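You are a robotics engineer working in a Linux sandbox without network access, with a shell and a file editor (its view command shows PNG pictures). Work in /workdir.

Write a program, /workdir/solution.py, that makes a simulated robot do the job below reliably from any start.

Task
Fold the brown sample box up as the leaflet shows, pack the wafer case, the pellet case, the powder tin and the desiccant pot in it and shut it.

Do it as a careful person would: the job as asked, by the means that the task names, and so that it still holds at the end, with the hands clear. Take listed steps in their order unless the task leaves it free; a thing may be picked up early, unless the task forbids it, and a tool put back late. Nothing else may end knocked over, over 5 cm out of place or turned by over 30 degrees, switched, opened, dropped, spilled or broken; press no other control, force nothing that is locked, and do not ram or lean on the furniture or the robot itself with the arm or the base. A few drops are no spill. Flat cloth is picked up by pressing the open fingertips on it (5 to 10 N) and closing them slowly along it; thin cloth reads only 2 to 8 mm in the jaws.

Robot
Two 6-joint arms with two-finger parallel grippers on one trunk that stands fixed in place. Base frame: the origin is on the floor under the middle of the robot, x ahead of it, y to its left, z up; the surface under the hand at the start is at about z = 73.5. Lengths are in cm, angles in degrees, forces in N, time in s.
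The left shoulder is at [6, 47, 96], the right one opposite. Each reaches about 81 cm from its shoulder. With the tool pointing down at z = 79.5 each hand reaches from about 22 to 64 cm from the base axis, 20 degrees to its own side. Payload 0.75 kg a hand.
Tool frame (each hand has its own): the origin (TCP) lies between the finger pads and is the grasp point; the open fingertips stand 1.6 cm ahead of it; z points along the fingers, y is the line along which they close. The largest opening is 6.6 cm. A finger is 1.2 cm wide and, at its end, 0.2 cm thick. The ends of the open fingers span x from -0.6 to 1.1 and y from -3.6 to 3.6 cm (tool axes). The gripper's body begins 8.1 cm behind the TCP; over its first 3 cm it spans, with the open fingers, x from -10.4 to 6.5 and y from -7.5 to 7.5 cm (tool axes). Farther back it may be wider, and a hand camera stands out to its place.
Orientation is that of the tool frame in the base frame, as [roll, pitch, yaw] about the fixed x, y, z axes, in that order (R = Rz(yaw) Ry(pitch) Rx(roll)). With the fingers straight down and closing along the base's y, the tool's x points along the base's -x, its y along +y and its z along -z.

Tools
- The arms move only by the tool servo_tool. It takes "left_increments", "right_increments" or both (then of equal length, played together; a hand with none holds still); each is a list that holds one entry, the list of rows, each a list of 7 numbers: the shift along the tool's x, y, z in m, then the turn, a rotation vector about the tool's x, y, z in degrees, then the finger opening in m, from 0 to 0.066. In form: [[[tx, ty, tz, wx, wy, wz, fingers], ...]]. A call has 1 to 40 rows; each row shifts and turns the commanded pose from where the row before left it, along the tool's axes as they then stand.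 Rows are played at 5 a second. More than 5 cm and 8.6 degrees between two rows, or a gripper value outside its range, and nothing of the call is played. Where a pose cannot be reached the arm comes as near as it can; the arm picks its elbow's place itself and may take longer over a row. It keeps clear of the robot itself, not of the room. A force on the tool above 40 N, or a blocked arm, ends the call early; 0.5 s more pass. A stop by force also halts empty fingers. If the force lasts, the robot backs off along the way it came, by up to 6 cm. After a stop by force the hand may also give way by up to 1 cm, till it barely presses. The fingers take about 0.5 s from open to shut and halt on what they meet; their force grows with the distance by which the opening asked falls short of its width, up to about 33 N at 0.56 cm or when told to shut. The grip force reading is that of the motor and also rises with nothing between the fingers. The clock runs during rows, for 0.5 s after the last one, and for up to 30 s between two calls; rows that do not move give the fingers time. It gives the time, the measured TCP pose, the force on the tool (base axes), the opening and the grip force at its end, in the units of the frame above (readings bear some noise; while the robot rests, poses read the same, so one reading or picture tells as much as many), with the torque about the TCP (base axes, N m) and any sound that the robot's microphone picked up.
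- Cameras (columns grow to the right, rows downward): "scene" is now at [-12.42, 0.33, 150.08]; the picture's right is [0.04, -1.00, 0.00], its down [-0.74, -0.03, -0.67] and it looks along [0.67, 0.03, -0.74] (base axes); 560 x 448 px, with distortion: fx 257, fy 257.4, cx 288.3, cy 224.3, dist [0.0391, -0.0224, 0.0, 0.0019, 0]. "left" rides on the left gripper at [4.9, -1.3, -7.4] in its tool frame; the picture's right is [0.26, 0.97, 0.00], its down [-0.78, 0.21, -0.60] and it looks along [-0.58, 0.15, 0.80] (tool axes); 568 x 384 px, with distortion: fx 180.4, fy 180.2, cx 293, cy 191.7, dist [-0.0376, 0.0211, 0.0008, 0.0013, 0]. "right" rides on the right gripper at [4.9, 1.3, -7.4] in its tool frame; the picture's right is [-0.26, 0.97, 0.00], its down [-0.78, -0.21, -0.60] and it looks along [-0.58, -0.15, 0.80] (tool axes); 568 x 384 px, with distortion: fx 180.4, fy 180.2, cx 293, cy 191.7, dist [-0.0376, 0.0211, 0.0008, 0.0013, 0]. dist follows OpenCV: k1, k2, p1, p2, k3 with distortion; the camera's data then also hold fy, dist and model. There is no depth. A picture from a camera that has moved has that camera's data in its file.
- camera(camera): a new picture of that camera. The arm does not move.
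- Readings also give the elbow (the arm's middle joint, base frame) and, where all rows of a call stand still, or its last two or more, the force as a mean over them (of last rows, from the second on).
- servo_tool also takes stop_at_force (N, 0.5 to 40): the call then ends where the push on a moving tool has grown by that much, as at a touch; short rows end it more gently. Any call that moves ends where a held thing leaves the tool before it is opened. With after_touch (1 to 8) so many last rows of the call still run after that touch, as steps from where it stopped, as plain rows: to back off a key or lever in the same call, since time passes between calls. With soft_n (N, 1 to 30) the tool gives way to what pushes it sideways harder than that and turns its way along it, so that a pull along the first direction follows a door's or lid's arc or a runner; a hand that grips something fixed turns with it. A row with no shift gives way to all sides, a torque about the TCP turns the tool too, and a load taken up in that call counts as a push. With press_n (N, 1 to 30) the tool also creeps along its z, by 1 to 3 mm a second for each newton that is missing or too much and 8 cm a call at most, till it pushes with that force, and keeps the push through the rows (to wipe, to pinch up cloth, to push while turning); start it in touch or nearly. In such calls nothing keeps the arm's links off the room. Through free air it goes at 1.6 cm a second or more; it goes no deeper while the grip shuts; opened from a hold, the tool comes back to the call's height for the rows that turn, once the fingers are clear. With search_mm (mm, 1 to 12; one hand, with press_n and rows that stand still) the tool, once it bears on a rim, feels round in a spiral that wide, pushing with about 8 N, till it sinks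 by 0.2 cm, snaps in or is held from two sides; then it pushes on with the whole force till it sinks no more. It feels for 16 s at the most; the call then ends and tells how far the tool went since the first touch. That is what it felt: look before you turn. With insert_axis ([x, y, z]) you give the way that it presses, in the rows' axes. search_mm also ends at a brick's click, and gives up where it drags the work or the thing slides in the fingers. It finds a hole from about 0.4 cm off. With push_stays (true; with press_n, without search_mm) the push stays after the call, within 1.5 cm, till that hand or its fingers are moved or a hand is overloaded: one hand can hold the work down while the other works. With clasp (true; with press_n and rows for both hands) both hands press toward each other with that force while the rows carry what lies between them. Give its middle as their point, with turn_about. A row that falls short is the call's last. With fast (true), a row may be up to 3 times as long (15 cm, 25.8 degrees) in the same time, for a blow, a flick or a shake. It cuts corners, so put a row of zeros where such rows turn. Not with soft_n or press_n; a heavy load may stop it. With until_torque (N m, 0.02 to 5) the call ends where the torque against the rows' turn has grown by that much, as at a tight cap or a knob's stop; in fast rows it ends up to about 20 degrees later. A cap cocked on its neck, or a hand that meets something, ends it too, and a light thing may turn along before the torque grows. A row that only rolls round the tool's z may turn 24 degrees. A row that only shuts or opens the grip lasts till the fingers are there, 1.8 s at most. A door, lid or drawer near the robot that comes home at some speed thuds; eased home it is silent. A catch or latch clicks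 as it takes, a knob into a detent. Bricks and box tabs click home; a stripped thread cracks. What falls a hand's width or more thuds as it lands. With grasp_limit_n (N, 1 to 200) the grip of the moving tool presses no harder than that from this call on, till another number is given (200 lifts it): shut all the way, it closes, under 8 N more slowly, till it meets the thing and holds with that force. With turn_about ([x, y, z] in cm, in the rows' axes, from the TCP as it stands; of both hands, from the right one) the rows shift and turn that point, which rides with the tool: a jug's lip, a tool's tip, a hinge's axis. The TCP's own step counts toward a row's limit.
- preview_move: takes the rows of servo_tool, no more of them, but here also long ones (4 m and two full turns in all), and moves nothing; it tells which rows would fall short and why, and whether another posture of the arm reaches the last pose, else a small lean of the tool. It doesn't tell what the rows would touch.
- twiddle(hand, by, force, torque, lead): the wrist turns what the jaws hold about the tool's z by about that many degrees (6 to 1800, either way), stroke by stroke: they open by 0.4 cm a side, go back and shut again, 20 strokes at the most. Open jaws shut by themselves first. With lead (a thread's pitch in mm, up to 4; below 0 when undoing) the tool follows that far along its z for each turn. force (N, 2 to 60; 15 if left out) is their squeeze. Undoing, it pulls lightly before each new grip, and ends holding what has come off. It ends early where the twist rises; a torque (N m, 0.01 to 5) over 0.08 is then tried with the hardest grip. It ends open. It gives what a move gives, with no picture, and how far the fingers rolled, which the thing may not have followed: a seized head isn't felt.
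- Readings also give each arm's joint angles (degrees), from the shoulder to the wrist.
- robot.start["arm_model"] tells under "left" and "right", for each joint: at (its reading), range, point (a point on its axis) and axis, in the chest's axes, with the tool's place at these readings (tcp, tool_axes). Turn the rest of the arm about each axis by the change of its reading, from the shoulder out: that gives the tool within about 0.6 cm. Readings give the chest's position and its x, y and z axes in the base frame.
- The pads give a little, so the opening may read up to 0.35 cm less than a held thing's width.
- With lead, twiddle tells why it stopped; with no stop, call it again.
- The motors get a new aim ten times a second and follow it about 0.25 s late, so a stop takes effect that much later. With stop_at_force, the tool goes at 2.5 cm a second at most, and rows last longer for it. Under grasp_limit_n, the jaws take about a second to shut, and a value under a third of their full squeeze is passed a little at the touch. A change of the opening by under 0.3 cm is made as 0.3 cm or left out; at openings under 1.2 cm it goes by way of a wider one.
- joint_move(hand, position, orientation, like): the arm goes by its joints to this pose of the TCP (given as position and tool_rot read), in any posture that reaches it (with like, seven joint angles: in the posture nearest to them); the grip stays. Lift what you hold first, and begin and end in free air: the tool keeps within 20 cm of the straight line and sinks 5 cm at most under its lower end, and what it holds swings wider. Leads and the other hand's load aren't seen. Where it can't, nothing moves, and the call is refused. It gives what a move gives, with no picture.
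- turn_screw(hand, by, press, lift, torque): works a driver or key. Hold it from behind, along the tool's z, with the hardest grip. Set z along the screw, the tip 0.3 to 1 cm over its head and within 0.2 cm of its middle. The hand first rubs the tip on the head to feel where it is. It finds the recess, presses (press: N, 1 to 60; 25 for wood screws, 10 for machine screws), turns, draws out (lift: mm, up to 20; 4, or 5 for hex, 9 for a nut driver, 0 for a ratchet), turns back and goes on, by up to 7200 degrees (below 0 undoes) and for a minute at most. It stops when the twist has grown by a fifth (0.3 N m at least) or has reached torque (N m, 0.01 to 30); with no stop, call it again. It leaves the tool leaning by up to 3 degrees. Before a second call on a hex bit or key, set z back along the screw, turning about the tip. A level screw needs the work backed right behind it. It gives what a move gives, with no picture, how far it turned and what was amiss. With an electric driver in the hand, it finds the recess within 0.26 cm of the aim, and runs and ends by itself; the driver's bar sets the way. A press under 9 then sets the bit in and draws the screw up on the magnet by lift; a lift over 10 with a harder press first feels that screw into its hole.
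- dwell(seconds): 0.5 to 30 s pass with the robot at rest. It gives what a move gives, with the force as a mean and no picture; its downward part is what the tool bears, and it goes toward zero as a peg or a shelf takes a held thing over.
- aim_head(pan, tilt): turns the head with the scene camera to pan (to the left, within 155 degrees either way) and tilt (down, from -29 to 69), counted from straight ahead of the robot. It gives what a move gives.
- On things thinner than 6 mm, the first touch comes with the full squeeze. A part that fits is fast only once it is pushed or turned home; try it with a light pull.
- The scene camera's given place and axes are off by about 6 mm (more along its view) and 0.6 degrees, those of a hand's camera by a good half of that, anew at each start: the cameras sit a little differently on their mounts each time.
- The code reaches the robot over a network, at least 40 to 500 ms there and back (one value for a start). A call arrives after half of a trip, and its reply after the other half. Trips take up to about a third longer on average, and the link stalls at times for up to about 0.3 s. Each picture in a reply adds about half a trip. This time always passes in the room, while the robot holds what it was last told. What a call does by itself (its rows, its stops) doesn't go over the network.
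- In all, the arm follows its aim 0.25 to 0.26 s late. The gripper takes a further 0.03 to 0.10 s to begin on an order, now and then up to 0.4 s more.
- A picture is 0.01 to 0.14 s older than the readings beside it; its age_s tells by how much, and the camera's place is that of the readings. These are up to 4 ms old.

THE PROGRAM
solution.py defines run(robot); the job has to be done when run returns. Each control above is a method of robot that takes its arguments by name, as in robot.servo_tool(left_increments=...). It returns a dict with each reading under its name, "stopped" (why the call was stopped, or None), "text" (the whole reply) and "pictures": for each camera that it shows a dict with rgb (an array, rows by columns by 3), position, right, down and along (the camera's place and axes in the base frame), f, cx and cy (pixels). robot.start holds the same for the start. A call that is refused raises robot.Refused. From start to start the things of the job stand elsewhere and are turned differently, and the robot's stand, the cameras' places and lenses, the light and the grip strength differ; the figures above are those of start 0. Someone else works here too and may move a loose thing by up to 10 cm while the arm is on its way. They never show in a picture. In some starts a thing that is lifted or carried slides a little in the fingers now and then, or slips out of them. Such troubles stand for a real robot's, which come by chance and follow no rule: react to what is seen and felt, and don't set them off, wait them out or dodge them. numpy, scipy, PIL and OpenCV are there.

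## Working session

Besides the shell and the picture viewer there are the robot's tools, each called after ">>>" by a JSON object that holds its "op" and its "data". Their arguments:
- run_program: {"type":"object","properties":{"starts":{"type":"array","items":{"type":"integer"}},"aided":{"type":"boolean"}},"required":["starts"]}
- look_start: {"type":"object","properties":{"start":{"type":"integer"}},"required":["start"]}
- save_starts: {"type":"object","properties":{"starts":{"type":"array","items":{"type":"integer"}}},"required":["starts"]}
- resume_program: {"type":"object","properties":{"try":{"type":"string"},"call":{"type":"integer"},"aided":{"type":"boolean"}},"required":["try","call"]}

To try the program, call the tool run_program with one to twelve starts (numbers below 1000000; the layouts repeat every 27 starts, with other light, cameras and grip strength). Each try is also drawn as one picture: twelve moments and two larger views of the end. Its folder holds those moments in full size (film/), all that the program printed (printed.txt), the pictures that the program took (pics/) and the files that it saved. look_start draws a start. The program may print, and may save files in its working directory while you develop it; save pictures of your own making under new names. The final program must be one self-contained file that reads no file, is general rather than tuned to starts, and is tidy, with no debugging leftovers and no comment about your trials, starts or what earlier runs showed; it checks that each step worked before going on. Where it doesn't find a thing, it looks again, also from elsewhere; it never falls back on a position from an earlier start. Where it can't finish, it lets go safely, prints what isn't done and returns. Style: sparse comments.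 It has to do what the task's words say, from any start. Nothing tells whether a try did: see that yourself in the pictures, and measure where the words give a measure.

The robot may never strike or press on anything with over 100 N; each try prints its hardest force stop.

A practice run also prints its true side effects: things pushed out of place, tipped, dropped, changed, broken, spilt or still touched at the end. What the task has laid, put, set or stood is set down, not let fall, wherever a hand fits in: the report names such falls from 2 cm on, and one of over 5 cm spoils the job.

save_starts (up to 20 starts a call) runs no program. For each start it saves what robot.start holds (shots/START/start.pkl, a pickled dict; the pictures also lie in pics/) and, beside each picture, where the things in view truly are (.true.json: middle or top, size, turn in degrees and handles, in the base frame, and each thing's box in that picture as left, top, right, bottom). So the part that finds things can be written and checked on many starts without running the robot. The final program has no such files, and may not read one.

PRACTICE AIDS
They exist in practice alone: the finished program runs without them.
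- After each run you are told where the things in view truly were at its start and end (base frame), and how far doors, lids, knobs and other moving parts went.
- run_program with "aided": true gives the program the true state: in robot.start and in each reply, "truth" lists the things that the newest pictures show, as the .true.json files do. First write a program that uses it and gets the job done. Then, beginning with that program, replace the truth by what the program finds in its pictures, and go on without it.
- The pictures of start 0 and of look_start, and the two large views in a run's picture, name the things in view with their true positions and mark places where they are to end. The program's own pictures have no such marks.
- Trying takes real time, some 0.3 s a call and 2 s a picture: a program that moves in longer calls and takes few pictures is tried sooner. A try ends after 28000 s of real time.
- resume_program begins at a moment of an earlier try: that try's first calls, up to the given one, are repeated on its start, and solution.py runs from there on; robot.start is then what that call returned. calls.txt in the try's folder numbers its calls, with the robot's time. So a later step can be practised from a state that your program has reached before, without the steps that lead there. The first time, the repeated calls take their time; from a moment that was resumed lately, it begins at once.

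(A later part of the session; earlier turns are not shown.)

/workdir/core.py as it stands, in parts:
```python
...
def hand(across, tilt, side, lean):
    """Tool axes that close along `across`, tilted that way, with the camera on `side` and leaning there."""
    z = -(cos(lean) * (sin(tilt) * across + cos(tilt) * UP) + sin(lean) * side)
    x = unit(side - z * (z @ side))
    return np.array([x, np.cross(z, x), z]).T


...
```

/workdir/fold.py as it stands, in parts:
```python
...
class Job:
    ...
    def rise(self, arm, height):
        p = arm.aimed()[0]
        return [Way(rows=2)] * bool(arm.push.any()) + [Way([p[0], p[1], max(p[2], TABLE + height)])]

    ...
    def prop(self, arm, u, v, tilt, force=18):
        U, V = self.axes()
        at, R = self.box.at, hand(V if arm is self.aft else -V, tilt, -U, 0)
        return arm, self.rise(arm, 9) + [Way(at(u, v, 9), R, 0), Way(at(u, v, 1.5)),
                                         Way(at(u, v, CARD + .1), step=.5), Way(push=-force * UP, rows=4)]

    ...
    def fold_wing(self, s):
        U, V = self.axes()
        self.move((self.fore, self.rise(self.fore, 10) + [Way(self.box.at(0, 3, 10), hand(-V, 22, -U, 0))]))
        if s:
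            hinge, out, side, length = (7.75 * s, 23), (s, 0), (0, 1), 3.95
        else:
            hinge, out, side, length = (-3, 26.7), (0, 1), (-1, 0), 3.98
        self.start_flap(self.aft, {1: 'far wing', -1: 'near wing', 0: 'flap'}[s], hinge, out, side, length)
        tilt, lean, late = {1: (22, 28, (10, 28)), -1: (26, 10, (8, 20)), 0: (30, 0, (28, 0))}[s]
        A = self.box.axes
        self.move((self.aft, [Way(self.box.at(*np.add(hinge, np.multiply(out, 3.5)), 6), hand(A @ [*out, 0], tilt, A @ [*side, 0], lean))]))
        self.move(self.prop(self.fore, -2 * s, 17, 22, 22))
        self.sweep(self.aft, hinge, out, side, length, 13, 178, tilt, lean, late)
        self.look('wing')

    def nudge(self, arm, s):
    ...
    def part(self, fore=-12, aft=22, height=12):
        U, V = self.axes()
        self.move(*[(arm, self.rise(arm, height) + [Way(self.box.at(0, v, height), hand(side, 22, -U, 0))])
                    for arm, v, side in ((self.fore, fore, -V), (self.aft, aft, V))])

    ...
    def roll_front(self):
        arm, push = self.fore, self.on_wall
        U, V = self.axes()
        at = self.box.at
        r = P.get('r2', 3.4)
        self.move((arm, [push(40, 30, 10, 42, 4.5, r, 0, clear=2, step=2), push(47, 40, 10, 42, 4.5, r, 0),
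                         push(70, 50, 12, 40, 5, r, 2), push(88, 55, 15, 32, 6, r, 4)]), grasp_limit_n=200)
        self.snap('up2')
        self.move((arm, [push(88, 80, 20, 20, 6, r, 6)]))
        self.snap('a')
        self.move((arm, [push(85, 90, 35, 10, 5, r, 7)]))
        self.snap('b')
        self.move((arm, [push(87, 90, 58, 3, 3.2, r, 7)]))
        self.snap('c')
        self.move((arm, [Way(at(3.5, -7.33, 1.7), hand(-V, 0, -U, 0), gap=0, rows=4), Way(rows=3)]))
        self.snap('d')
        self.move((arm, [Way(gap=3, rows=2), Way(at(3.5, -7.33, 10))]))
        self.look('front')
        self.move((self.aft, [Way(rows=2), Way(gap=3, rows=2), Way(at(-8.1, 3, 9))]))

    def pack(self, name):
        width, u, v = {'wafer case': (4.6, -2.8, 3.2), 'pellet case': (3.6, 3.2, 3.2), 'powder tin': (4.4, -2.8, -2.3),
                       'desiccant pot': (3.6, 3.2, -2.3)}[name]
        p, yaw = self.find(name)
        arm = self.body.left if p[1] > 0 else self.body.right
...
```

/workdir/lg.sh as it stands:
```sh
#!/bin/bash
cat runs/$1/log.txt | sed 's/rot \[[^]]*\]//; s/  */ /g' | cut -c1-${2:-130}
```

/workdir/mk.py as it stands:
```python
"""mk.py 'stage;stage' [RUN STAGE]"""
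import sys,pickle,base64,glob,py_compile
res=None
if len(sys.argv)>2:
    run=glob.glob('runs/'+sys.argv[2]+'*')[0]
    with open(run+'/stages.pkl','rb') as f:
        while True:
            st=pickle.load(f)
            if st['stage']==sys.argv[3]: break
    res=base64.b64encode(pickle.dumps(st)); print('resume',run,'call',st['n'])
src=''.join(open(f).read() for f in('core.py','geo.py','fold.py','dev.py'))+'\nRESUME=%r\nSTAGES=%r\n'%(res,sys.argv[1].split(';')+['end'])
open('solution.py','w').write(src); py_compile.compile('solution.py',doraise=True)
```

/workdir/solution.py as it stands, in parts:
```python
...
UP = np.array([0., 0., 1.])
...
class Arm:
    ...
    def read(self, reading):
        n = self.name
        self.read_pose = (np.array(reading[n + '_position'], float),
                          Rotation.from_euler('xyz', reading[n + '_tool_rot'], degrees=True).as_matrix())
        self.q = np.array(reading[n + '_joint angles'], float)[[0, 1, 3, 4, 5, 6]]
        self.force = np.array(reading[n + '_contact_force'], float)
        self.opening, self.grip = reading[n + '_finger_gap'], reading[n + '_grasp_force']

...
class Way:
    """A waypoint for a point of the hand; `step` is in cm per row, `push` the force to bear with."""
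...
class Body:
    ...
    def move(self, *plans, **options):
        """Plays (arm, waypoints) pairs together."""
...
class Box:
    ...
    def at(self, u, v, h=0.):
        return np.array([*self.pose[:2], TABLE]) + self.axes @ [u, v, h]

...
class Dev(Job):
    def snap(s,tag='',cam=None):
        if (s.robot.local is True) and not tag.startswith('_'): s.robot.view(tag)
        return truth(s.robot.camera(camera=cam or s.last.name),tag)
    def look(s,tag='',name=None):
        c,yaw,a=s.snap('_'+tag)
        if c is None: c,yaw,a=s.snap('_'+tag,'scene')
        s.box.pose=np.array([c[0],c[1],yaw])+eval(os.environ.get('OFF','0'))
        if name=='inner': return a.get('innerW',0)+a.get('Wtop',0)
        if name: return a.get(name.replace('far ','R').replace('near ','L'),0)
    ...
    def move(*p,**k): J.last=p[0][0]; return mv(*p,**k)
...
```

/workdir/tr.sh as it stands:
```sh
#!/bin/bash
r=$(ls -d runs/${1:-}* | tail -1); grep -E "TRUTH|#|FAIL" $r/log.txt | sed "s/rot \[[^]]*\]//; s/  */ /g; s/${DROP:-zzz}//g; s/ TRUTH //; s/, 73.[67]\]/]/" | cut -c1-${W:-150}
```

>>> {"op": "resume_program", "data": {"try": "022_start10", "call": 54, "aided": true}}

```text
start 10: the program ran to its end; ended at 304 s after 65 calls; force stops 0; side effects: none; picture: runs/027_start10/film.png
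truly, at the start (base frame, cm): brown sample box middle [48.3, -6.6, 73.6], turned 1.0 degrees; wafer case middle [42.9, 32.0, 74.4], turned -160.0 degrees; brown sample box inside top [48.3, -6.5, 73.8], turned 1.0 degrees; pellet case middle [57.0, 41.1, 74.4], turned -23.0 degrees; powder tin middle [52.6, -29.8, 74.5], turned -125.0 degrees; desiccant pot middle [44.6, -43.2, 74.5], turned -157.0 degrees; brown sample box left side middle [37.7, -6.9, 73.6], turned to -0.0 degrees (shut 90.0, open 0.0); brown sample box left front ear middle [38.0, -17.1, 73.6], turned to -0.0 degrees (shut 90.0, open 0.0); brown sample box left lid wing middle [38.3, 13.1, 73.6], turned to 0.0 degrees (shut 90.0, open 0.0); brown sample box left back ear middle [37.5, 3.1, 73.6], turned to 0.0 degrees (shut 90.0, open 0.0); brown sample box front wall middle [48.5, -16.7, 73.6], turned to -0.0 degrees (shut 90.0, open 0.0); brown sample box lid middle [47.8, 13.0, 73.6], turned to 0.0 degrees (shut 90.0, open 0.0); brown sample box wall top middle [48.6, -19.5, 73.6], turned to -0.0 degrees (shut 90.0, open 0.0); brown sample box back wall middle [48.1, 3.4, 73.6], turned to -0.0 degrees (shut 90.0, open 0.0); brown sample box inner wall middle [48.7, -22.2, 73.6], turned to 0.0 degrees (shut 90.0, open 0.0); brown sample box lid flap middle [47.6, 22.1, 73.6], turned to 0.0 degrees (shut 90.0, open 0.0)
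truly, at the end (base frame, cm): brown sample box middle [45.4, -13.1, 73.7], turned 2.0 degrees; wafer case middle [42.9, 32.0, 74.4], turned -160.0 degrees; brown sample box inside top [45.4, -12.9, 73.8], turned 2.0 degrees; pellet case middle [57.0, 41.1, 74.4], turned -23.0 degrees; powder tin middle [52.6, -29.8, 74.5], turned -125.0 degrees; desiccant pot middle [44.6, -43.2, 74.5], turned -157.0 degrees; brown sample box left lid wing middle [35.3, 6.6, 74.1], turned to 14.1 degrees (shut 90.0, open 0.0); brown sample box left back ear middle [39.3, -5.8, 76.5], turned to 86.8 degrees (shut 90.0, open 0.0); brown sample box right back ear middle [51.3, -5.1, 76.6], turned to 80.2 degrees (shut 90.0, open 0.0); brown sample box left side middle [36.9, -13.3, 76.0], turned to 80.3 degrees (shut 90.0, open 0.0); brown sample box inner wall middle [45.7, -21.7, 79.0], turned to 60.5 degrees (shut 90.0, open 0.0); brown sample box right side middle [54.1, -12.8, 76.0], turned to 76.5 degrees (shut 90.0, open 0.0); brown sample box back wall middle [45.1, -3.0, 73.7], turned to -0.0 degrees (shut 90.0, open 0.0); brown sample box lid middle [44.8, 6.5, 73.6], turned to 0.0 degrees (shut 90.0, open 0.0); brown sample box left front ear middle [39.9, -21.1, 76.5], turned to 79.2 degrees (shut 90.0, open 0.0); brown sample box right front ear middle [51.6, -20.7, 76.7], turned to 80.4 degrees (shut 90.0, open 0.0)
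truly, parts that move: brown sample box left side turns from 90 (shut) to 0 (open) degrees: -0 at the start, -0 to 90.9 on the way, 80.3 at the end; brown sample box left front ear turns from 90 (shut) to 0 (open) degrees: -0 at the start, -0 to 90.2 on the way, 79.2 at the end; brown sample box left lid wing turns from 90 (shut) to 0 (open) degrees: 0 at the start, 0 to 36.3 on the way, 14.1 at the end; brown sample box left back ear turns from 90 (shut) to 0 (open) degrees: 0 at the start, 0 to 87.2 on the way, 86.8 at the end; brown sample box front wall turns from 90 (shut) to 0 (open) degrees: -0 at the start, -0.2 to 90.6 on the way, 49.2 at the end; brown sample box lid turns from 90 (shut) to 0 (open) degrees: 0 at the start, -0.2 to 0.1 on the way, 0 at the end; brown sample box wall top turns from 90 (shut) to 0 (open) degrees: -0 at the start, -0.1 to 86.1 on the way, 45 at the end; brown sample box back wall turns from 90 (shut) to 0 (open) degrees: -0 at the start, -0.1 to 0.3 on the way, -0 at the end
FAILED the right hand cannot reach [46.8  4.  75. ] [45.17 71.31 27.47 19.15 67.98 39.12]
```

```bash
cd /workdir && ./tr.sh 027 && ./lg.sh 027_start10 150 | head -60
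```

```text
# STAGE raise_front() call 54
_braced [42.5, -6.3] -6.0 0 Lbear=87 Lfear=80 Lside=74 Rbear=81 Rfear=81 Rside=67
pinched [42.6, -6.3] -5.0 0 Lbear=87 Lfear=80 Lside=74 Rfear=81 Rside=67 Wtop=15 innerW=19
_started [42.7, -6.3] -5.0 0 Lbear=87 Lfear=80 Lside=73 Rfear=81 Rside=67 Wtop=2 innerW=5
up [42.7, -6.3] -5.0 0 Lbear=87 Lfear=85 Lside=74 Rbear=81 Rfear=83 Rside=67 Wtop=10 fW=75 innerW=13
stood [42.7, -6.3] -5.0 0 Lbear=87 Lfear=89 Lside=91 Rbear=81 Rfear=84 Rside=67 Wtop=9 fW=77 innerW=12
open [42.7, -6.3] -5.0 0 Lbear=87 Lfear=90 Lside=91 Rbear=81 Rfear=109 Rside=70 Wtop=43 fW=91 innerW=19
down [42.7, -6.3] -5.0 0 Lbear=87 Lfear=90 Lside=91 Rbear=81 Rfear=116 Rside=92 Wtop=81 fW=88 innerW=20
_half [42.7, -6.3] -5.0 0 Lbear=87 Lfear=87 Lside=91 Rbear=81 Rfear=81 Rside=76 Wtop=33 fW=37 innerW=6
# STAGE roll_front() call 73
up2 [42.7, -6.3] -5.0 0 Lbear=87 Lfear=90 Lside=91 Rbear=81 Rfear=102 Rside=78 Wtop=59 fW=87 innerW=11
a [42.7, -6.3] -5.0 0 Lbear=87 Lfear=90 Lside=91 Rbear=81 Rfear=107 Rside=89 Wtop=82 fW=87 innerW=16
b [42.7, -6.3] -5.0 0 Lbear=87 Lfear=89 Lside=91 Rbear=81 Rfear=98 Rside=92 Wtop=85 fW=82 innerW=30
c [42.8, -6.4] -5.0 0 Lbear=87 Lfear=90 Lside=91 Rbear=80 Rfear=90 Rside=90 Wtop=69 fW=87 innerW=83
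d [42.8, -6.5] -5.0 0 Lbear=87 Lfear=90 Lside=91 Rbear=80 Rfear=90 Rside=88 Wtop=72 fW=90 innerW=108
_front [42.8, -6.5] -5.0 0 Lbear=87 Lfear=90 Lside=91 Rbear=80 Rfear=90 Rside=88 Wtop=70 fW=90 innerW=108
# STAGE shift(41.5,-13,2) call 86
_shifted [41.7, -12.8] 0.0 0 Lbear=87 Lfear=79 Lside=80 Rbear=80 Rfear=81 Rside=77 Wtop=45 fW=50 innerW=61
_shifted [41.4, -13.1] 2.0 0 Lbear=87 Lfear=79 Lside=80 Rbear=80 Rfear=81 Rside=77 Wtop=45 fW=50 innerW=60
# STAGE fold_wing(1) call 94
pinched [40.9, -13.0] 3.0 0 Lbear=87 Lfear=79 Lside=80 Rbear=80 Rfear=81 Rside=77 Rwing=36 innerW=60
_started [40.9, -13.0] 3.0 0 Lbear=87 Lside=80 Rbear=80 Rfear=81 Rside=77 Rwing=14 innerW=60
swept [41.0, -12.9] 3.0 0 Lbear=87 Lfear=79 Lside=80 Rbear=80 Rside=77 Rwing=172 innerW=60
_wing [41.0, -12.9] 3.0 0 Lbear=87 Lfear=79 Lside=80 Rbear=80 Rside=77 Rwing=95
# STAGE shift(44.5,-13,2) call 107
_shifted [44.6, -12.8] 2.0 0 Lbear=87 Lfear=79 Lside=80 Rfear=80 Rside=77 Rwing=95 Wtop=45 fW=49 innerW=60
# STAGE fold_wing(-1) call 111
pinched [45.2, -13.0] 2.0 0 Lbear=87 Lfear=79 Lside=80 Lwing=36 Rbear=80 Rside=76 innerW=60
_started [45.4, -13.1] 2.0 0 Lbear=87 Lfear=79 Lside=80 Lwing=14 Rbear=80 Rside=76 innerW=60
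FAILED the right hand cannot reach [46.8 4. 75. ] [45.17 71.31 27.47 19.15 67.98 39.12]
# STAGE raise_front() call 54
160.7 r aim [ 40.62 -23.31 9. ] err [0.03 0.12 0.13] push [0. 0. 0.] F [-7. -3. 1.] gap 6.6 0.0
170.6 l aim [34.3 -5.05 0.6 ] err [-0.15 -0.17 0.72] push [ 0. 0. -18.] F [-4. 8. 28.] gap 0.2 22.0
 TRUTH _braced [42.5, -6.3, 73.7] -6.0 0 Lbear=87 Lfear=80 Lside=74 Rbear=81 Rfear=81 Rside=67
174.7 r aim [ 41.01 -20.48 0.26] err [-0.18 -0.36 -0.26] push [ 0. 3. -22.] F [-1. -2. 20.] gap 6.6 0.0
177.6 r aim [ 41.07 -19.87 0.32] err [-0.23 -1.02 -0.09] push [ 0. 3. -22.] F [-13. -15. 30.] gap 6.27 8.1
180.1 r aim [ 41.09 -19.68 1.26] err [-0.19 -0.84 0.06] push [ 0. 3. -22.] F [-12. -15. 27.] gap 6.05 6.0
 TRUTH pinched [42.6, -6.3, 73.6] -5.0 0 Lbear=87 Lfear=80 Lside=74 Rfear=81 Rside=67 Wtop=15 innerW=19
183.2 r aim [ 40.85 -22.03 2.68] err [ 0.08 0.03 -0.22] push [0. 0. 0.] F [ 9. 7. -4.] gap 6.09 0.0
 TRUTH _started [42.7, -6.3, 73.6] -5.0 0 Lbear=87 Lfear=80 Lside=73 Rfear=81 Rside=67 Wtop=2 innerW=5
191.7 r aim [ 45.6 -13.27 10.19] err [ 0.13 -0.18 -0.01] push [ 0. 2. -0.] F [-7. -7. 0.] gap 4.03 0.3
 TRUTH up [42.7, -6.3, 73.7] -5.0 0 Lbear=87 Lfear=85 Lside=74 Rbear=81 Rfear=83 Rside=67 Wtop=10 fW=75 innerW=13
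194.2 l aim [34.67 -5.1 0.6 ] err [ 0.05 -0.28 0.85] push [ 0. 0. -18.] F [-6. 9. 24.] gap 0.2 22.0
 TRUTH stood [42.7, -6.3, 73.7] -5.0 0 Lbear=87 Lfear=89 Lside=91 Rbear=81 Rfear=84 Rside=67 Wtop=9 fW=77 innerW=12
197.0 r aim [ 45.87 -10.18 7.42] err [-0.14 0.14 -0.04] push [ 0. 2. -5.] F [-5. -4. 5.] gap 1.08 0.2
 TRUTH open [42.7, -6.3, 73.6] -5.0 0 Lbear=87 Lfear=90 Lside=91 Rbear=81 Rfear=109 Rside=70 Wtop=43 fW=91 innerW=19
199.2 r aim [45.91 -9.71 4.54] err [-0.11 0.1 0.05] push [-0. -1. -6.] F [-7. -3. 8.] gap 0.97 0.0
 TRUTH down [42.7, -6.3, 73.6] -5.0 0 Lbear=87 Lfear=90 Lside=91 Rbear=81 Rfear=116 Rside=92 Wtop=81 fW=88 innerW=20
202.7 r aim [ 44.71 -23.54 7. ] err [ 0.1 -0.03 0.04] push [0. 0. 0.] F [ 7. 2. -5.] gap 1.06 0.2
 TRUTH _half [42.7, -6.3, 73.6] -5.0 0 Lbear=87 Lfear=87 Lside=91 Rbear=81 Rfear=81 Rside=76 Wtop=33 fW=37 innerW=6
# STAGE roll_front() call 73
207.2 r aim [ 45.6 -13.35 5.28] err [-0.04 -0.04 -0.2 ] push [ 0. 1. -4.] F [-6. -3. 3.] gap 6.05 0.8
 TRUTH up2 [42.7, -6.3, 73.6] -5.0 0 Lbear=87 Lfear=90 Lside=91 Rbear=81 Rfear=102 Rside=78 Wtop=59 fW=87 innerW=11
209.1 r aim [ 45.61 -13.16 3.84] err [ 0.03 -0.17 -0.18] push [-0. -1. -6.] F [-6. -2. 6.] gap 6.07 1.3
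 TRUTH a [42.7, -6.3, 73.6] -5.0 0 Lbear=87 Lfear=90 Lside=91 Rbear=81 Rfear=107 Rside=89 Wtop=82 fW=87 innerW=16
210.8 r aim [ 45.59 -13.37 3.07] err [ 0.07 -0.03 0.48] push [-0. -3. -6.] F [-9. -4. 15.] gap 4.99 0.9
 TRUTH b [42.7, -6.3, 73.6] -5.0 0 Lbear=87 Lfear=89 Lside=91 Rbear=81 Rfear=98 Rside=92 Wtop=85 fW=82 innerW=30
212.5 r aim [ 45.6 -13.26 2.25] err [0.11 0.02 0.5 ] push [-0. -6. -4.] F [-8. -2. 12.] gap 3.17 2.0
 TRUTH c [42.8, -6.4, 73.6] -5.0 0 Lbear=87 Lfear=90 Lside=91 Rbear=80 Rfear=90 Rside=90 Wtop=69 fW=87 innerW=83
215.2 r aim [ 45.55 -13.91 1.7 ] err [ 0.15 -0.31 -0.03] push [0. 0. 0.] F [-8. -8. 4.] gap 0.84 21.7
 TRUTH d [42.8, -6.5, 73.7] -5.0 0 Lbear=87 Lfear=90 Lside=91 Rbear=80 Rfear=90 Rside=88 Wtop=72 fW=90 innerW=108
218.8 r aim [ 45.55 -13.91 10. ] err [ 0.1 -0.19 -0.49] push [0. 0. 0.] F [-0. 0. -5.] gap 3.04 0.1
 TRUTH _front [42.8, -6.5, 73.6] -5.0 0 Lbear=87 Lfear=90 Lside=91 Rbear=80 Rfear=90 Rside=88 Wtop=70 fW=90 innerW=108
221.8 l aim [34.99 -2.81 9. ] err [-0.13 -0.14 -0.46] push [0. 0. 0.] F [ 6. -8. -4.] gap 2.99 0.0
# STAGE shift(41.5,-13,2) call 86
225.2 r aim [42.54 -9.49 10. ] err [-0.06 -0.03 -0.31] push [0. 0. 0.] F [ 6. 6. -1.] gap 3.04 0.0
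225.2 l aim [44.54 13.42 10. ] err [-0.06 -0.08 -0.07] push [0. 0. 0.] F [-7. 4. -0.] gap 2.99 0.0
228.5 l aim [44.54 13.42 0.35] err [-0.18 -0.17 -0.17] push [ 0. 0. -10.] F [-0. -1. 12.] gap 0.0 17.3
228.5 r aim [42.71 -7.5 0.35] err [-0.08 0. -0.22] push [ 0. 0. -10.] F [1. 2. 9.] gap 0.0 15.0
233.1 r aim [ 41.53 -14. 9.35] err [-0.04 -0.09 -0.18] push [0. 0. 0.] F [-0. 0. -5.] gap 0.0 15.3
233.1 l aim [40.8 6.99 9.35] err [-0.2 -0.12 -0.3 ] push [0. 0. 0.] F [ 2. -2. -5.] gap 0.0 17.6
 TRUTH _shifted [41.7, -12.8, 73.7] 0.0 0 Lbear=87 Lfear=79 Lside=80 Rbear=80 Rfear=81 Rside=77 Wtop=45 fW=50 innerW=61
235.0 r aim [ 41.7 -15.8 10. ] err [ 0.16 -0.04 -0.07] push [0. 0. 0.] F [ 9. 4. -3.] gap 0.0 15.8
235.0 l aim [41.7 7.2 10. ] err [-0.04 -0.04 -0.35] push [0. 0. 0.] F [ 8. -8. -3.] gap 0.0 17.4
238.3 l aim [41.7 7.2 0.35] err [-0.24 -0.09 -0.16] push [ 0. 0. -10.] F [-2. 1. 9.] gap 0.0 17.5
238.3 r aim [ 41.7 -13.8 0.35] err [-0.19 -0. -0.21] push [ 0. 0. -10.] F [ 2. 2. 10.] gap 0.0 15.9
242.8 r aim [ 41.53 -14. 9.35] err [-0.04 -0.1 -0.25] push [0. 0. 0.] F [-1. -1. -5.] gap 0.0 15.2
242.8 l aim [40.8 6.99 9.35] err [-0.12 -0.1 -0.44] push [0. 0. 0.] F [ 0. -1. -4.] gap 0.0 17.3
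 TRUTH _shifted [41.4, -13.1, 73.7] 2.0 0 Lbear=87 Lfear=79 Lside=80 Rbear=80 Rfear=81 Rside=77 Wtop=45 fW=50 innerW=60
# STAGE fold_wing(1) call 94
244.7 r aim [ 41.3 -10.1 10. ] err [ 0.05 0.02 -0.08] push [0. 0. 0.] F [-6. -5. 1.] gap 0.0 15.4
250.6 l aim [48.98 10.18 0.24] err [ 0.29 0.06 -0.09] push [ -3. -0. -22.] F [11. -5. 24.] gap 6.16 0.1
253.4 l aim [48.27 10.15 0.31] err [ 0.48 0.32 -0.06] push [ -3. -0. -22.] F [13. -6. 14.] gap 5.92 6.0
255.5 l aim [48.09 10.15 1.14] err [0.24 0.37 0.08] push [ -3. -0. -22.] F [ 7. -3. 17.] gap 5.61 6.3
 TRUTH pinched [40.9, -13.0, 73.7] 3.0 0 Lbear=87 Lfear=79 Lside=80 Rbear=80 Rfear=81 Rside=77 Rwing=36 innerW=60
258.1 l aim [50.61 10.24 2.8 ] err [-0.13 -0.16 0.05] push [0. 0. 0.] F [-7. 7. 2.] gap 5.35 0.1
 TRUTH _started [40.9, -13.0, 73.7] 3.0 0 Lbear=87 Lside=80 Rbear=80 Rfear=81 Rside=77 Rwing=14 innerW=60
260.9 l aim [50.93 10.56 6. ] err [ 0.07 -0.09 -0.1 ] push [0. 0. 0.] F [-13. 6. 2.] gap 5.35 0.0
264.9 r aim [38.01 3.87 0.35] err [-0.19 -0.04 -0.2 ] push [ 0. 0. -22.] F [ 3. 3. 23.] gap 0.0 15.5
271.1 l aim [42.63 10.12 0.9 ] err [-0.63 -0.47 0.38] push [ -1. -0. -16.] F [-3. 3. 28.] gap 3.72 0.0
```

View /workdir/runs/027_start10/film.png

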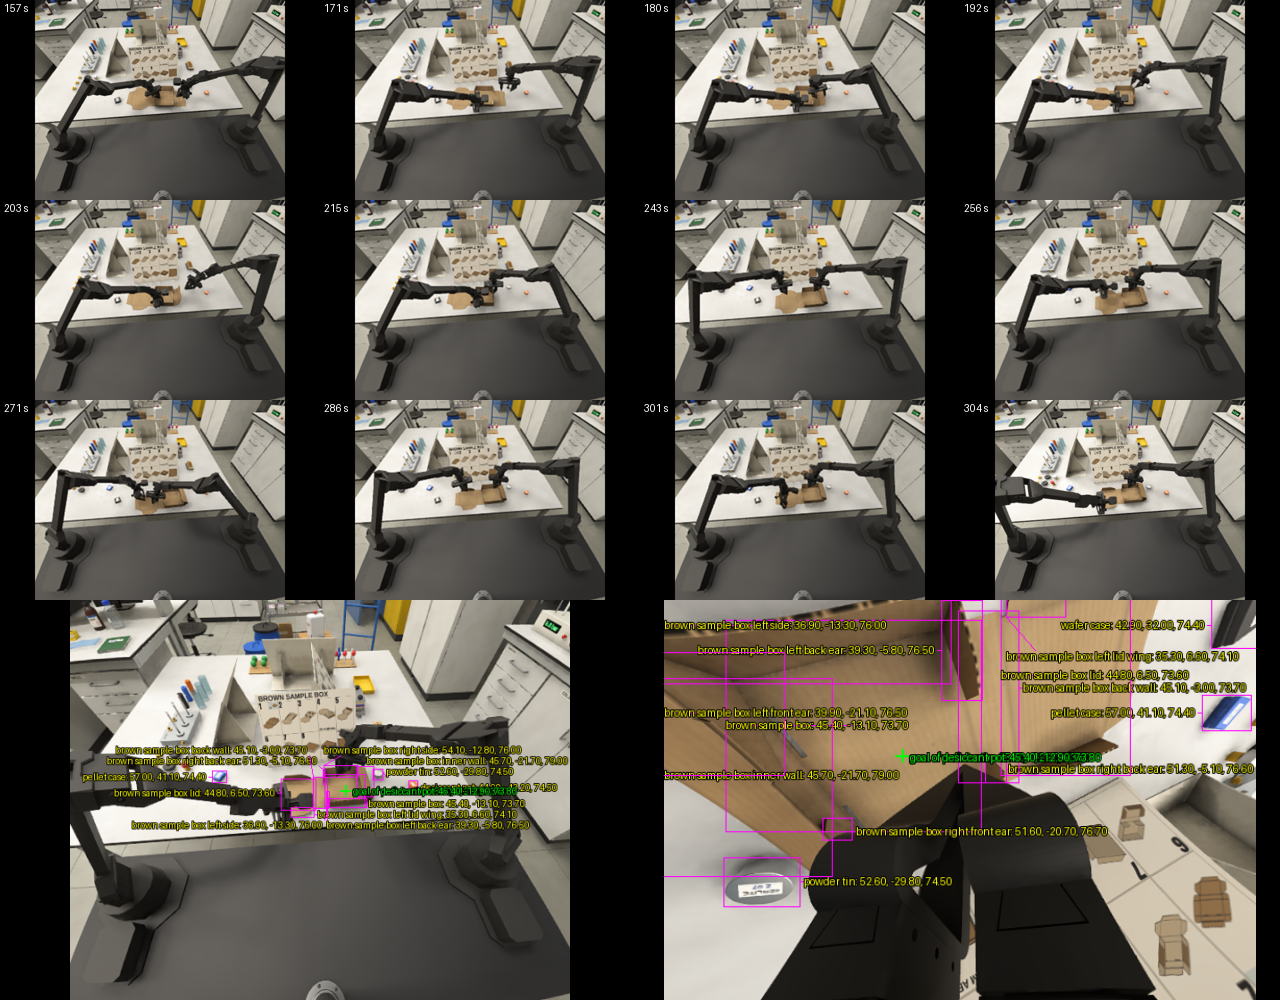

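```bash
cd /workdir && python3 - <<'E'
s=open('fold.py').read()
old=s[s.index("        self.snap('d')"):s.index("        self.look('front')")]
new='''        self.snap('d')
        self.move((arm, [Way(at(3.5, -7.33, 1.4), push=-12 * UP, rows=4), Way(push=-12 * UP)]))
        self.snap('pulled')
        self.move((arm, [Way(rows=2), Way(gap=3, rows=2), Way(at(3.5, -7.33, 7))]))
        self.snap('free')
        self.move((arm, [Way(gap=0, rows=3), Way(at(3.5, -7.2, 5.1), step=.5), Way(push=-18 * UP, rows=4)]))
        self.snap('pressed')
        self.move((arm, [Way(rows=2), Way(at(3.5, -7.33, 10))]))
'''
s=s.replace(old,new)
s=s.replace("self.prop(self.fore, -2 * s, 17, 22, 22)","self.prop(self.fore, -2 * (s > 0), 16, 22, 22)")
open('fold.py','w').write(s)
E
python3 mk.py 'roll_front();shift(41.5,-13,2);fold_wing(1);shift(44.5,-15,2);fold_wing(-1);fold_wing(0);shift(42,-4,0);part();pack("wafer case");pack("pellet case");pack("powder tin");pack("desiccant pot");raise_back();shut_lid()' 027 'roll_front()'
cp solution.py /tmp/real.py
python3 mk.py 'shift(44.5,-15,2);fold_wing(-1);fold_wing(0);shift(42,-4,0);part();pack("wafer case");pack("pellet case");pack("powder tin");pack("desiccant pot")'
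J=1 ITEMS=1 NS=3 MF=.8 python3 sim.py 10 41.5,-13,2 'st(90,90,front=90,top=90,inner=90,near_back_ear=86,far_back_ear=86,far_wing=94)' | cut -c1-140; cp /tmp/real.py solution.py
```

```text
resume runs/027_start10 call 73
   TRUTH  [41.5, -13.0, 73.6] 2.0 0 Lbear=86 Lfear=90 Lside=90 Rbear=86 Rfear=90 Rside=90 Rwing=94 Wtop=90 fW=90 innerW=90
# STAGE shift(44.5,-15,2) call 0
2.1 r #  HITS {'CLICK': 0} aim [ 41.6 -16.   10. ] err [-0. -0.  0.] rot [-0.  0. -0.] push [0. 0. 0.] F [ 2.  1. 10.] gap 6.6 -0.0
2.1 l #  HITS {'CLICK': 0} aim [40.8   6.99 10.  ] err [-0.  0.  0.] rot [0. 0. 0.] push [0. 0. 0.] F [ 3. -2.  9.] gap 6.6 0.0
   TRUTH _shifted [44.7, -15.1, 73.6] 2.3 0 Lbear=86 Lfear=90 Lside=90 Rbear=86 Rfear=90 Rside=90 Rwing=94 Wtop=90 fW=90 innerW=90
# STAGE fold_wing(-1) call 4
   TRUTH pinched [45.0, -15.3, 73.6] 1.8 0 Lbear=86 Lfear=90 Lside=90 Lwing=37 Rbear=86 Rfear=90 Rside=90 Rwing=94 Wtop=90 fW=90 innerW=90
   TRUTH _started [45.1, -15.5, 73.6] 1.1 0 Lbear=86 Lfear=90 Lside=90 Lwing=16 Rbear=86 Rfear=90 Rside=90 Rwing=94 Wtop=90 fW=90 innerW=90
35.3 l #  HITS {'~bracket-rails': -0.0, 'left bracket/right rails': 29} aim [41.73  7.44  0.7 ] err [0.67 0.13 0.76] rot [-0.5 -1.1 -0.6] pu
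   TRUTH swept [45.1, -15.6, 73.6] 0.5 0 Lbear=86 Lfear=89 Lside=89 Lwing=168 Rbear=86 Rfear=90 Rside=90 Rwing=94 Wtop=90 fW=90 innerW=90
37.2 l #  HITS {'left bracket/right rails': 21, '~bracket-rails': -0.0} aim [37.78  7.36  8.05] err [-0. -0. -0.] rot [-0. -0. -0.] push [0.
   TRUTH _wing [45.1, -15.6, 73.6] 0.5 0 Lbear=86 Lfear=89 Lside=89 Lwing=89 Rbear=86 Rfear=90 Rside=90 Rwing=94 Wtop=90 fW=90 innerW=90
# STAGE fold_wing(0) call 17
   TRUTH pinched [45.1, -16.4, 73.6] 0.1 0 Lbear=86 Lfear=89 Lside=89 Lwing=89 Rbear=86 Rfear=90 Rside=90 Rwing=94 Wtop=90 fW=90 flap=35 inn
   TRUTH _started [45.2, -17.0, 73.6] 0.2 0 Lbear=86 Lfear=89 Lside=89 Lwing=89 Rbear=86 Rfear=90 Rside=90 Rwing=94 Wtop=90 fW=90 flap=15 in
64.4 l #  HITS {'~rails-rails': 0.0} aim [42.12  5.05  1.28] err [-0.31 -0.12 -0.04] rot [ 0.3 -0.1 -0.5] push [  0.  -1. -16.] F [-18.  16.
   TRUTH swept [45.3, -17.0, 73.6] 0.6 0 Lbear=86 Lfear=90 Lside=89 Lwing=89 Rbear=86 Rfear=90 Rside=90 Rwing=94 Wtop=90 fW=90 flap=180 inne
66.3 l #  HITS {'~rails-rails': 0.7} aim [42.11  9.04  8.72] err [ 0. -0. -0.] rot [-0. -0.  0.] push [0. 0. 0.] F [ -3.   2. -10.] gap 4.0 
   TRUTH _wing [45.3, -17.0, 73.6] 0.6 0 Lbear=86 Lfear=90 Lside=89 Lwing=89 Rbear=86 Rfear=90 Rside=90 Rwing=94 Wtop=90 fW=90 flap=96 inner
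# STAGE shift(42,-4,0) call 30
69.2 r #  HITS {'~finger-1-rails': -0.0, 'right rails/left finger-1': 38, '~rails-rails': -0.0, 'left rails/right rails': 29} aim [ 45.33 -2
69.2 l #  HITS {'~finger-1-rails': -0.0, 'right rails/left finger-1': 38, '~rails-rails': -0.0, 'left rails/right rails': 29} aim [45.09  3.
   TRUTH _shifted [42.2, -4.2, 73.6] -0.3 0 Lbear=86 Lfear=90 Lside=89 Lwing=89 Rbear=86 Rfear=90 Rside=90 Rwing=94 Wtop=90 fW=90 flap=96 in
# STAGE part() call 34
# STAGE pack("wafer case") call 35
   TRUTH picked [42.2, -4.2, 73.6] -0.3 0 Lbear=86 Lfear=90 Lside=89 Lwing=89 Rbear=86 Rfear=90 Rside=90 Rwing=94 Wtop=90 fW=90 flap=96 inne
   TRUTH waf [42.9 32.  85.4] pel [57.  41.1 74.4] pow [ 52.6 -29.8  74.5] des [ 44.6 -43.2  74.5]
   TRUTH _packed [42.2, -4.3, 73.6] -0.3 0 Lbear=86 Lfear=90 Lside=89 Lwing=89 Rbear=86 Rfear=90 Rside=90 Rwing=94 Wtop=90 fW=90 flap=96 inn
   TRUTH waf [39.3 -1.  74.7] pel [57.  41.1 74.4] pow [ 52.6 -29.8  74.5] des [ 44.6 -43.2  74.5]
# STAGE pack("pellet case") call 41
   TRUTH picked [42.2, -4.3, 73.6] -0.3 0 Lbear=86 Lfear=90 Lside=89 Lwing=89 Rbear=86 Rfear=90 Rside=90 Rwing=94 Wtop=90 fW=90 flap=96 inne
   TRUTH waf [39.3 -1.  74.7] pel [57.  41.1 85.4] pow [ 52.6 -29.8  74.5] des [ 44.6 -43.2  74.5]
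   TRUTH _packed [42.2, -4.3, 73.6] -0.3 0 Lbear=86 Lfear=90 Lside=89 Lwing=89 Rbear=86 Rfear=90 Rside=90 Rwing=94 Wtop=90 fW=90 flap=96 inn
   TRUTH waf [39.3 -1.  74.7] pel [45.3 -1.2 74.7] pow [ 52.6 -29.8  74.5] des [ 44.6 -43.2  74.5]
# STAGE pack("powder tin") call 47
   TRUTH picked [42.2, -4.3, 73.6] -0.3 0 Lbear=86 Lfear=90 Lside=89 Lwing=89 Rbear=86 Rfear=90 Rside=90 Rwing=94 Wtop=90 fW=90 flap=96 inne
   TRUTH waf [39.4 -1.  74.7] pel [45.3 -1.2 74.7] pow [ 52.1 -30.   85. ] des [ 44.6 -43.2  74.5]
   TRUTH _packed [42.1, -5.2, 73.6] 0.1 0 Lbear=86 Lfear=90 Lside=89 Lwing=89 Rbear=86 Rfear=90 Rside=90 Rwing=94 Wtop=90 fW=90 flap=96 inne
   TRUTH waf [39.2 -1.2 74.7] pel [45.2 -1.9 74.7] pow [39.3 -5.8 74.8] des [ 44.6 -43.2  74.5]
# STAGE pack("desiccant pot") call 53
   TRUTH picked [42.1, -5.2, 73.6] 0.1 0 Lbear=86 Lfear=90 Lside=89 Lwing=89 Rbear=86 Rfear=90 Rside=90 Rwing=94 Wtop=90 fW=90 flap=96 inner
   TRUTH waf [39.2 -1.2 74.6] pel [45.2 -1.9 74.6] pow [39.3 -5.8 74.8] des [ 45.  -43.2  85.2]
   TRUTH _packed [42.1, -5.2, 73.6] 0.0 0 Lbear=86 Lfear=90 Lside=89 Lwing=89 Rbear=86 Rfear=90 Rside=90 Rwing=94 Wtop=90 fW=90 flap=96 inne
   TRUTH waf [39.2 -1.3 74.7] pel [45.2 -2.  74.7] pow [39.3 -5.9 74.8] des [47.2 -6.5 75.6]
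# STAGE end call 59
END 133.9000000002753
```

```bash
cd /workdir && python3 - <<'E'
s=open('fold.py').read()
s=s.replace("self.prop(self.fore, -2 * (s > 0), 16, 22, 22)","self.prop(self.fore, -2.5 * s, 16.5 if s else 15, 22, 22)")
s=s.replace("""13, 178, tilt, lean, late)
""","""13, 178, tilt, lean, late)
        self.move((self.aft, self.rise(self.aft, 9) + [Way(self.box.at(0, 30, 12), hand(V, 22, -U, 0))]))
""")
open('fold.py','w').write(s)
E
python3 mk.py 'shift(44.5,-15,2);fold_wing(-1);fold_wing(0);shift(42,-4,0);part()'
J=1 ITEMS=1 NS=3 MF=.8 python3 sim.py 10 41.5,-13,2 'st(90,90,front=90,top=90,inner=90,near_back_ear=86,far_back_ear=86,far_wing=94)' | cut -c1-140
python3 mk.py 'roll_front();shift(41.5,-13,2);fold_wing(1);shift(44.5,-15,2);fold_wing(-1);fold_wing(0);shift(42,-4,0);part();pack("wafer case");pack("pellet case");pack("powder tin");pack("desiccant pot");raise_back();shut_lid()' 027 'roll_front()'
```

```text
   TRUTH  [41.5, -13.0, 73.6] 2.0 0 Lbear=86 Lfear=90 Lside=90 Rbear=86 Rfear=90 Rside=90 Rwing=94 Wtop=90 fW=90 innerW=90
# STAGE shift(44.5,-15,2) call 0
2.1 r #  HITS {'CLICK': 0} aim [ 41.6 -16.   10. ] err [-0. -0.  0.] rot [-0.  0. -0.] push [0. 0. 0.] F [ 2.  1. 10.] gap 6.6 -0.0
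2.1 l #  HITS {'CLICK': 0} aim [40.8   6.99 10.  ] err [-0.  0.  0.] rot [0. 0. 0.] push [0. 0. 0.] F [ 3. -2.  9.] gap 6.6 0.0
   TRUTH _shifted [44.7, -15.1, 73.6] 2.3 0 Lbear=86 Lfear=90 Lside=90 Rbear=86 Rfear=90 Rside=90 Rwing=94 Wtop=90 fW=90 innerW=90
# STAGE fold_wing(-1) call 4
   TRUTH pinched [45.0, -15.3, 73.6] 1.8 0 Lbear=86 Lfear=90 Lside=90 Lwing=37 Rbear=86 Rfear=90 Rside=90 Rwing=94 Wtop=90 fW=90 innerW=90
   TRUTH _started [45.1, -15.5, 73.6] 1.1 0 Lbear=86 Lfear=90 Lside=90 Lwing=16 Rbear=86 Rfear=90 Rside=90 Rwing=94 Wtop=90 fW=90 innerW=90
   TRUTH swept [45.2, -15.6, 73.6] 0.8 0 Lbear=86 Lfear=89 Lside=89 Lwing=180 Rbear=86 Rfear=90 Rside=90 Rwing=94 Wtop=90 fW=90 innerW=90
   TRUTH _wing [45.5, -15.7, 73.6] 1.7 0 Lbear=86 Lfear=90 Lside=89 Lwing=96 Rbear=86 Rfear=90 Rside=90 Rwing=94 Wtop=90 fW=90 innerW=90
# STAGE fold_wing(0) call 18
   TRUTH pinched [45.5, -16.5, 73.6] 1.2 0 Lbear=86 Lfear=90 Lside=89 Lwing=96 Rbear=86 Rfear=90 Rside=90 Rwing=94 Wtop=90 fW=90 flap=35 inn
   TRUTH _started [45.6, -17.1, 73.6] 1.3 0 Lbear=86 Lfear=90 Lside=89 Lwing=96 Rbear=86 Rfear=90 Rside=90 Rwing=94 Wtop=90 fW=90 flap=15 in
   TRUTH swept [45.7, -17.2, 73.6] 2.1 0 Lbear=86 Lfear=90 Lside=89 Lwing=96 Rbear=86 Rfear=90 Rside=90 Rwing=94 Wtop=90 fW=90 flap=180 inne
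   TRUTH _wing [45.8, -17.2, 73.6] 2.2 0 Lbear=86 Lfear=90 Lside=89 Lwing=96 Rbear=86 Rfear=90 Rside=90 Rwing=94 Wtop=90 fW=90 flap=96 inner
# STAGE shift(42,-4,0) call 32
72.0 r #  HITS {'~finger-1-rails': 0.0, '~rails-rails': -0.0, 'left rails/right rails': 32} aim [ 45.92 -20.2   10.  ] err [ 0.  0. -0.] rot
72.0 l #  HITS {'~finger-1-rails': 0.0, '~rails-rails': -0.0, 'left rails/right rails': 32} aim [45.03  2.79 10.  ] err [ 0.13 -0.2   0.26] 
   TRUTH _shifted [42.2, -4.2, 73.6] -0.0 0 Lbear=86 Lfear=90 Lside=89 Lwing=96 Rbear=86 Rfear=90 Rside=90 Rwing=94 Wtop=90 fW=90 flap=96 in
# STAGE part() call 36
# STAGE end call 37
END 81.10000000002319
resume runs/027_start10 call 73
```

```bash
cd /workdir && python3 - <<'E'
s=open('fold.py').read()
s=s.replace("""        self.look('wing')""","""        self.part(-3, 30)
        self.look('wing')""")
open('fold.py','w').write(s)
E
python3 mk.py 'roll_front();shift(41.5,-13,2);fold_wing(1);shift(44.5,-15,2);fold_wing(-1);fold_wing(0);shift(42,-4,0);part();pack("wafer case");pack("pellet case");pack("powder tin");pack("desiccant pot");raise_back();shut_lid()' 027 'roll_front()'
```

```text
resume runs/027_start10 call 73
```

>>> {"op": "resume_program", "data": {"try": "027_start10", "call": 73, "aided": true}}

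```text
start 10: the program ran to its end; ended at 225 s after 15 calls; force stops 1, the hardest at 40 N; side effects: courier box inner is still touched; courier box left side is still touched; picture: runs/028_start10/film.png
truly, at the start (base frame, cm): brown sample box middle [48.3, -6.6, 73.6], turned 1.0 degrees; wafer case middle [42.9, 32.0, 74.4], turned -160.0 degrees; brown sample box inside top [48.3, -6.5, 73.8], turned 1.0 degrees; pellet case middle [57.0, 41.1, 74.4], turned -23.0 degrees; powder tin middle [52.6, -29.8, 74.5], turned -125.0 degrees; desiccant pot middle [44.6, -43.2, 74.5], turned -157.0 degrees; brown sample box left side middle [37.7, -6.9, 73.6], turned to -0.0 degrees (shut 90.0, open 0.0); brown sample box left front ear middle [38.0, -17.1, 73.6], turned to -0.0 degrees (shut 90.0, open 0.0); brown sample box left lid wing middle [38.3, 13.1, 73.6], turned to 0.0 degrees (shut 90.0, open 0.0); brown sample box left back ear middle [37.5, 3.1, 73.6], turned to 0.0 degrees (shut 90.0, open 0.0); brown sample box front wall middle [48.5, -16.7, 73.6], turned to -0.0 degrees (shut 90.0, open 0.0); brown sample box lid middle [47.8, 13.0, 73.6], turned to 0.0 degrees (shut 90.0, open 0.0); brown sample box wall top middle [48.6, -19.5, 73.6], turned to -0.0 degrees (shut 90.0, open 0.0); brown sample box back wall middle [48.1, 3.4, 73.6], turned to -0.0 degrees (shut 90.0, open 0.0); brown sample box inner wall middle [48.7, -22.2, 73.6], turned to 0.0 degrees (shut 90.0, open 0.0); brown sample box lid flap middle [47.6, 22.1, 73.6], turned to 0.0 degrees (shut 90.0, open 0.0)
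truly, at the end (base frame, cm): brown sample box middle [42.8, -6.4, 73.6], turned -5.0 degrees; wafer case middle [42.9, 32.0, 74.4], turned -160.0 degrees; brown sample box inside top [42.9, -6.3, 73.8], turned -5.0 degrees; powder tin middle [52.6, -29.8, 74.5], turned -125.0 degrees; desiccant pot middle [44.6, -43.2, 74.5], turned -157.0 degrees; brown sample box left side middle [34.8, -5.8, 76.1], turned to 90.7 degrees (shut 90.0, open 0.0); brown sample box right front ear middle [47.5, -14.1, 76.1], turned to 91.3 degrees (shut 90.0, open 0.0); brown sample box inner wall middle [42.2, -14.7, 78.3], turned to 73.5 degrees (shut 90.0, open 0.0); brown sample box wall top middle [42.0, -17.1, 77.7], turned to 49.3 degrees (shut 90.0, open 0.0); brown sample box front wall middle [42.1, -15.6, 75.5], turned to 49.5 degrees (shut 90.0, open 0.0); brown sample box left back ear middle [38.1, 1.4, 76.0], turned to 87.1 degrees (shut 90.0, open 0.0); brown sample box left front ear middle [37.0, -13.4, 76.0], turned to 87.7 degrees (shut 90.0, open 0.0); brown sample box right side middle [51.0, -7.1, 76.1], turned to 89.7 degrees (shut 90.0, open 0.0); brown sample box back wall middle [43.7, 3.6, 73.7], turned to 0.1 degrees (shut 90.0, open 0.0); brown sample box right back ear middle [49.0, 0.8, 76.1], turned to 80.5 degrees (shut 90.0, open 0.0); brown sample box left lid wing middle [35.0, 14.2, 73.7], turned to 0.5 degrees (shut 90.0, open 0.0)
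truly, parts that move: brown sample box left side turns from 90 (shut) to 0 (open) degrees: -0 at the start, -0 to 90.9 on the way, 90.7 at the end; brown sample box left front ear turns from 90 (shut) to 0 (open) degrees: -0 at the start, -0 to 90.2 on the way, 87.7 at the end; brown sample box left lid wing turns from 90 (shut) to 0 (open) degrees: 0 at the start, 0 to 0.6 on the way, 0.5 at the end; brown sample box left back ear turns from 90 (shut) to 0 (open) degrees: 0 at the start, 0 to 87.2 on the way, 87.1 at the end; brown sample box front wall turns from 90 (shut) to 0 (open) degrees: -0 at the start, -0.2 to 90.6 on the way, 49.5 at the end; brown sample box lid turns from 90 (shut) to 0 (open) degrees: 0 at the start, -0.1 to 0 on the way, -0.1 at the end; brown sample box wall top turns from 90 (shut) to 0 (open) degrees: -0 at the start, -0.1 to 86.6 on the way, 49.3 at the end; brown sample box back wall turns from 90 (shut) to 0 (open) degrees: -0 at the start, -0 to 0.3 on the way, 0.1 at the end
FAILED a move was stopped: stopped in row 11 (right hand): the force on the tool passed its limit at 40 N (the readings are from after the stop); the commanded pose is now the measured one
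```

```bash
cd /workdir && ./lg.sh 028_start10 170; cat sheet.py; ls runs/028_start10/pics
```

```text
# STAGE roll_front() call 73
207.1 r aim [ 45.6 -13.35 5.28] err [-0.01 -0.12 -0.12] push [ 0. 1. -4.] F [-6. -4. 4.] gap 6.05 0.4
 TRUTH up2 [42.7, -6.3, 73.6] -5.0 0 Lbear=87 Lfear=90 Lside=91 Rbear=81 Rfear=102 Rside=77 Wtop=58 fW=87 innerW=11
209.1 r aim [ 45.61 -13.16 3.84] err [-0.02 -0.17 -0.25] push [-0. -1. -6.] F [-5. -2. 6.] gap 6.07 0.3
 TRUTH a [42.7, -6.3, 73.6] -5.0 0 Lbear=87 Lfear=90 Lside=91 Rbear=81 Rfear=107 Rside=89 Wtop=82 fW=87 innerW=17
210.8 r aim [ 45.59 -13.37 3.07] err [ 0.1 -0.05 0.53] push [-0. -3. -6.] F [-9. -6. 16.] gap 4.99 0.6
 TRUTH b [42.7, -6.3, 73.6] -5.0 0 Lbear=87 Lfear=89 Lside=91 Rbear=81 Rfear=99 Rside=92 Wtop=86 fW=82 innerW=28
212.5 r aim [ 45.6 -13.26 2.25] err [0.1 0.09 0.59] push [-0. -6. -4.] F [-8. -1. 12.] gap 3.12 3.8
 TRUTH c [42.8, -6.4, 73.6] -5.0 0 Lbear=87 Lfear=90 Lside=91 Rbear=81 Rfear=90 Rside=90 Wtop=65 fW=87 innerW=87
215.3 r aim [ 45.55 -13.91 1.7 ] err [ 0.21 -0.14 0.06] push [0. 0. 0.] F [-8. -7. 1.] gap 1.3 18.5
 TRUTH d [42.8, -6.5, 73.7] -5.0 0 Lbear=87 Lfear=90 Lside=91 Rbear=80 Rfear=90 Rside=88 Wtop=72 fW=89 innerW=100
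217.6 r aim [ 45.55 -13.91 1.4 ] err [ 0.22 -0.18 0.27] push [ 0. 0. -12.] F [ 1. 1. 20.] gap 1.12 15.5
 TRUTH pulled [42.8, -6.5, 73.6] -5.0 0 Lbear=87 Lfear=90 Lside=91 Rbear=80 Rfear=90 Rside=88 Wtop=69 fW=90 innerW=106
220.3 r aim [ 45.55 -13.91 7. ] err [-0.14 -0.1 -0.46] push [0. 0. 0.] F [ 0. 0. -4.] gap 2.95 0.0
 TRUTH free [42.8, -6.5, 73.6] -5.0 0 Lbear=87 Lfear=88 Lside=91 Rbear=80 Rfear=81 Rside=77 Wtop=46 fW=51 innerW=58
224.4 r # stops so far: 1, the hardest at 40 N | stopped in row 11 (right hand): the force on the tool passed its limit at 40 N (the readings are from after the stop); th
FAILED a move was stopped: stopped in row 11 (right hand): the force on the tool passed its limit at 40 N (the readings are from after the stop); the commanded pose is no
import sys,glob,cv2,numpy as np,os
run=sorted(glob.glob('runs/*'))[-1] if sys.argv[1]=='-' else glob.glob('runs/'+sys.argv[1]+'*')[0]
fs=sorted(glob.glob(run+'/pics/*.png'))
fs=[f for f in fs if not os.path.basename(f).startswith('000')]
sel=eval('fs['+sys.argv[2]+']') if len(sys.argv)>2 else fs
n=int(sys.argv[3]) if len(sys.argv)>3 else 3
ims=[]
for f in sel:
    im=cv2.imread(f)
    if 'scene' in f:
        import cam
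        c=cam.load(f[:-4]); u,v=cam.proj(c,[44,2,77])[0]; s=c['f']/257
        M=np.array([[3/s,0,284-u*3/s],[0,3/s,192-v*3/s]]); im=cv2.warpAffine(im,M,(568,384),flags=cv2.INTER_CUBIC)
    else: im=cv2.rotate(im,cv2.ROTATE_180)
    cv2.putText(im,os.path.basename(f)[:-4],(5,20),0,.6,(0,0,255),2); ims.append(im)
while len(ims)%n: ims.append(ims[0]*0)
cv2.imwrite('v/a.jpg',np.vstack([np.hstack(ims[i:i+n]) for i in range(0,len(ims),n)]),[1,88])
print(run,len(fs))
099_right.json
099_right.png
101_right.json
101_right.png
103_right.json
103_right.png
105_right.json
105_right.png
107_right.json
107_right.png
110_right.json
110_right.png
112_right.json
112_right.png
114_right.json
114_right.png
```

```bash
cd /workdir && python3 - <<'E'
import cv2,numpy as np,glob
a=sorted(glob.glob('runs/028_start10/pics/*.png')); b=sorted(glob.glob('runs/027_start10/pics/*right.png'))
print(b)
ims=[cv2.imread(f) for f in (a[4],a[6],b[13],b[14])]
out=[]
for im in ims:
    im=cv2.rotate(im,cv2.ROTATE_180); c=im[60:300,130:450]; c=cv2.resize(c,None,fx=2,fy=2,interpolation=cv2.INTER_CUBIC)
    out.append(np.clip((c/255.)**.7*290,0,255).astype(np.uint8))
cv2.imwrite('v/a.jpg',np.vstack([np.hstack(out[:2]),np.hstack(out[2:])]),[1,88])
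E
```

```text
['runs/027_start10/pics/075_right.png', 'runs/027_start10/pics/084_right.png', 'runs/027_start10/pics/086_right.png', 'runs/027_start10/pics/089_right.png', 'runs/027_start10/pics/093_right.png', 'runs/027_start10/pics/095_right.png', 'runs/027_start10/pics/098_right.png', 'runs/027_start10/pics/100_right.png', 'runs/027_start10/pics/102_right.png', 'runs/027_start10/pics/104_right.png', 'runs/027_start10/pics/106_right.png', 'runs/027_start10/pics/109_right.png', 'runs/027_start10/pics/111_right.png', 'runs/027_start10/pics/117_right.png', 'runs/027_start10/pics/122_right.png', 'runs/027_start10/pics/141_right.png']
```

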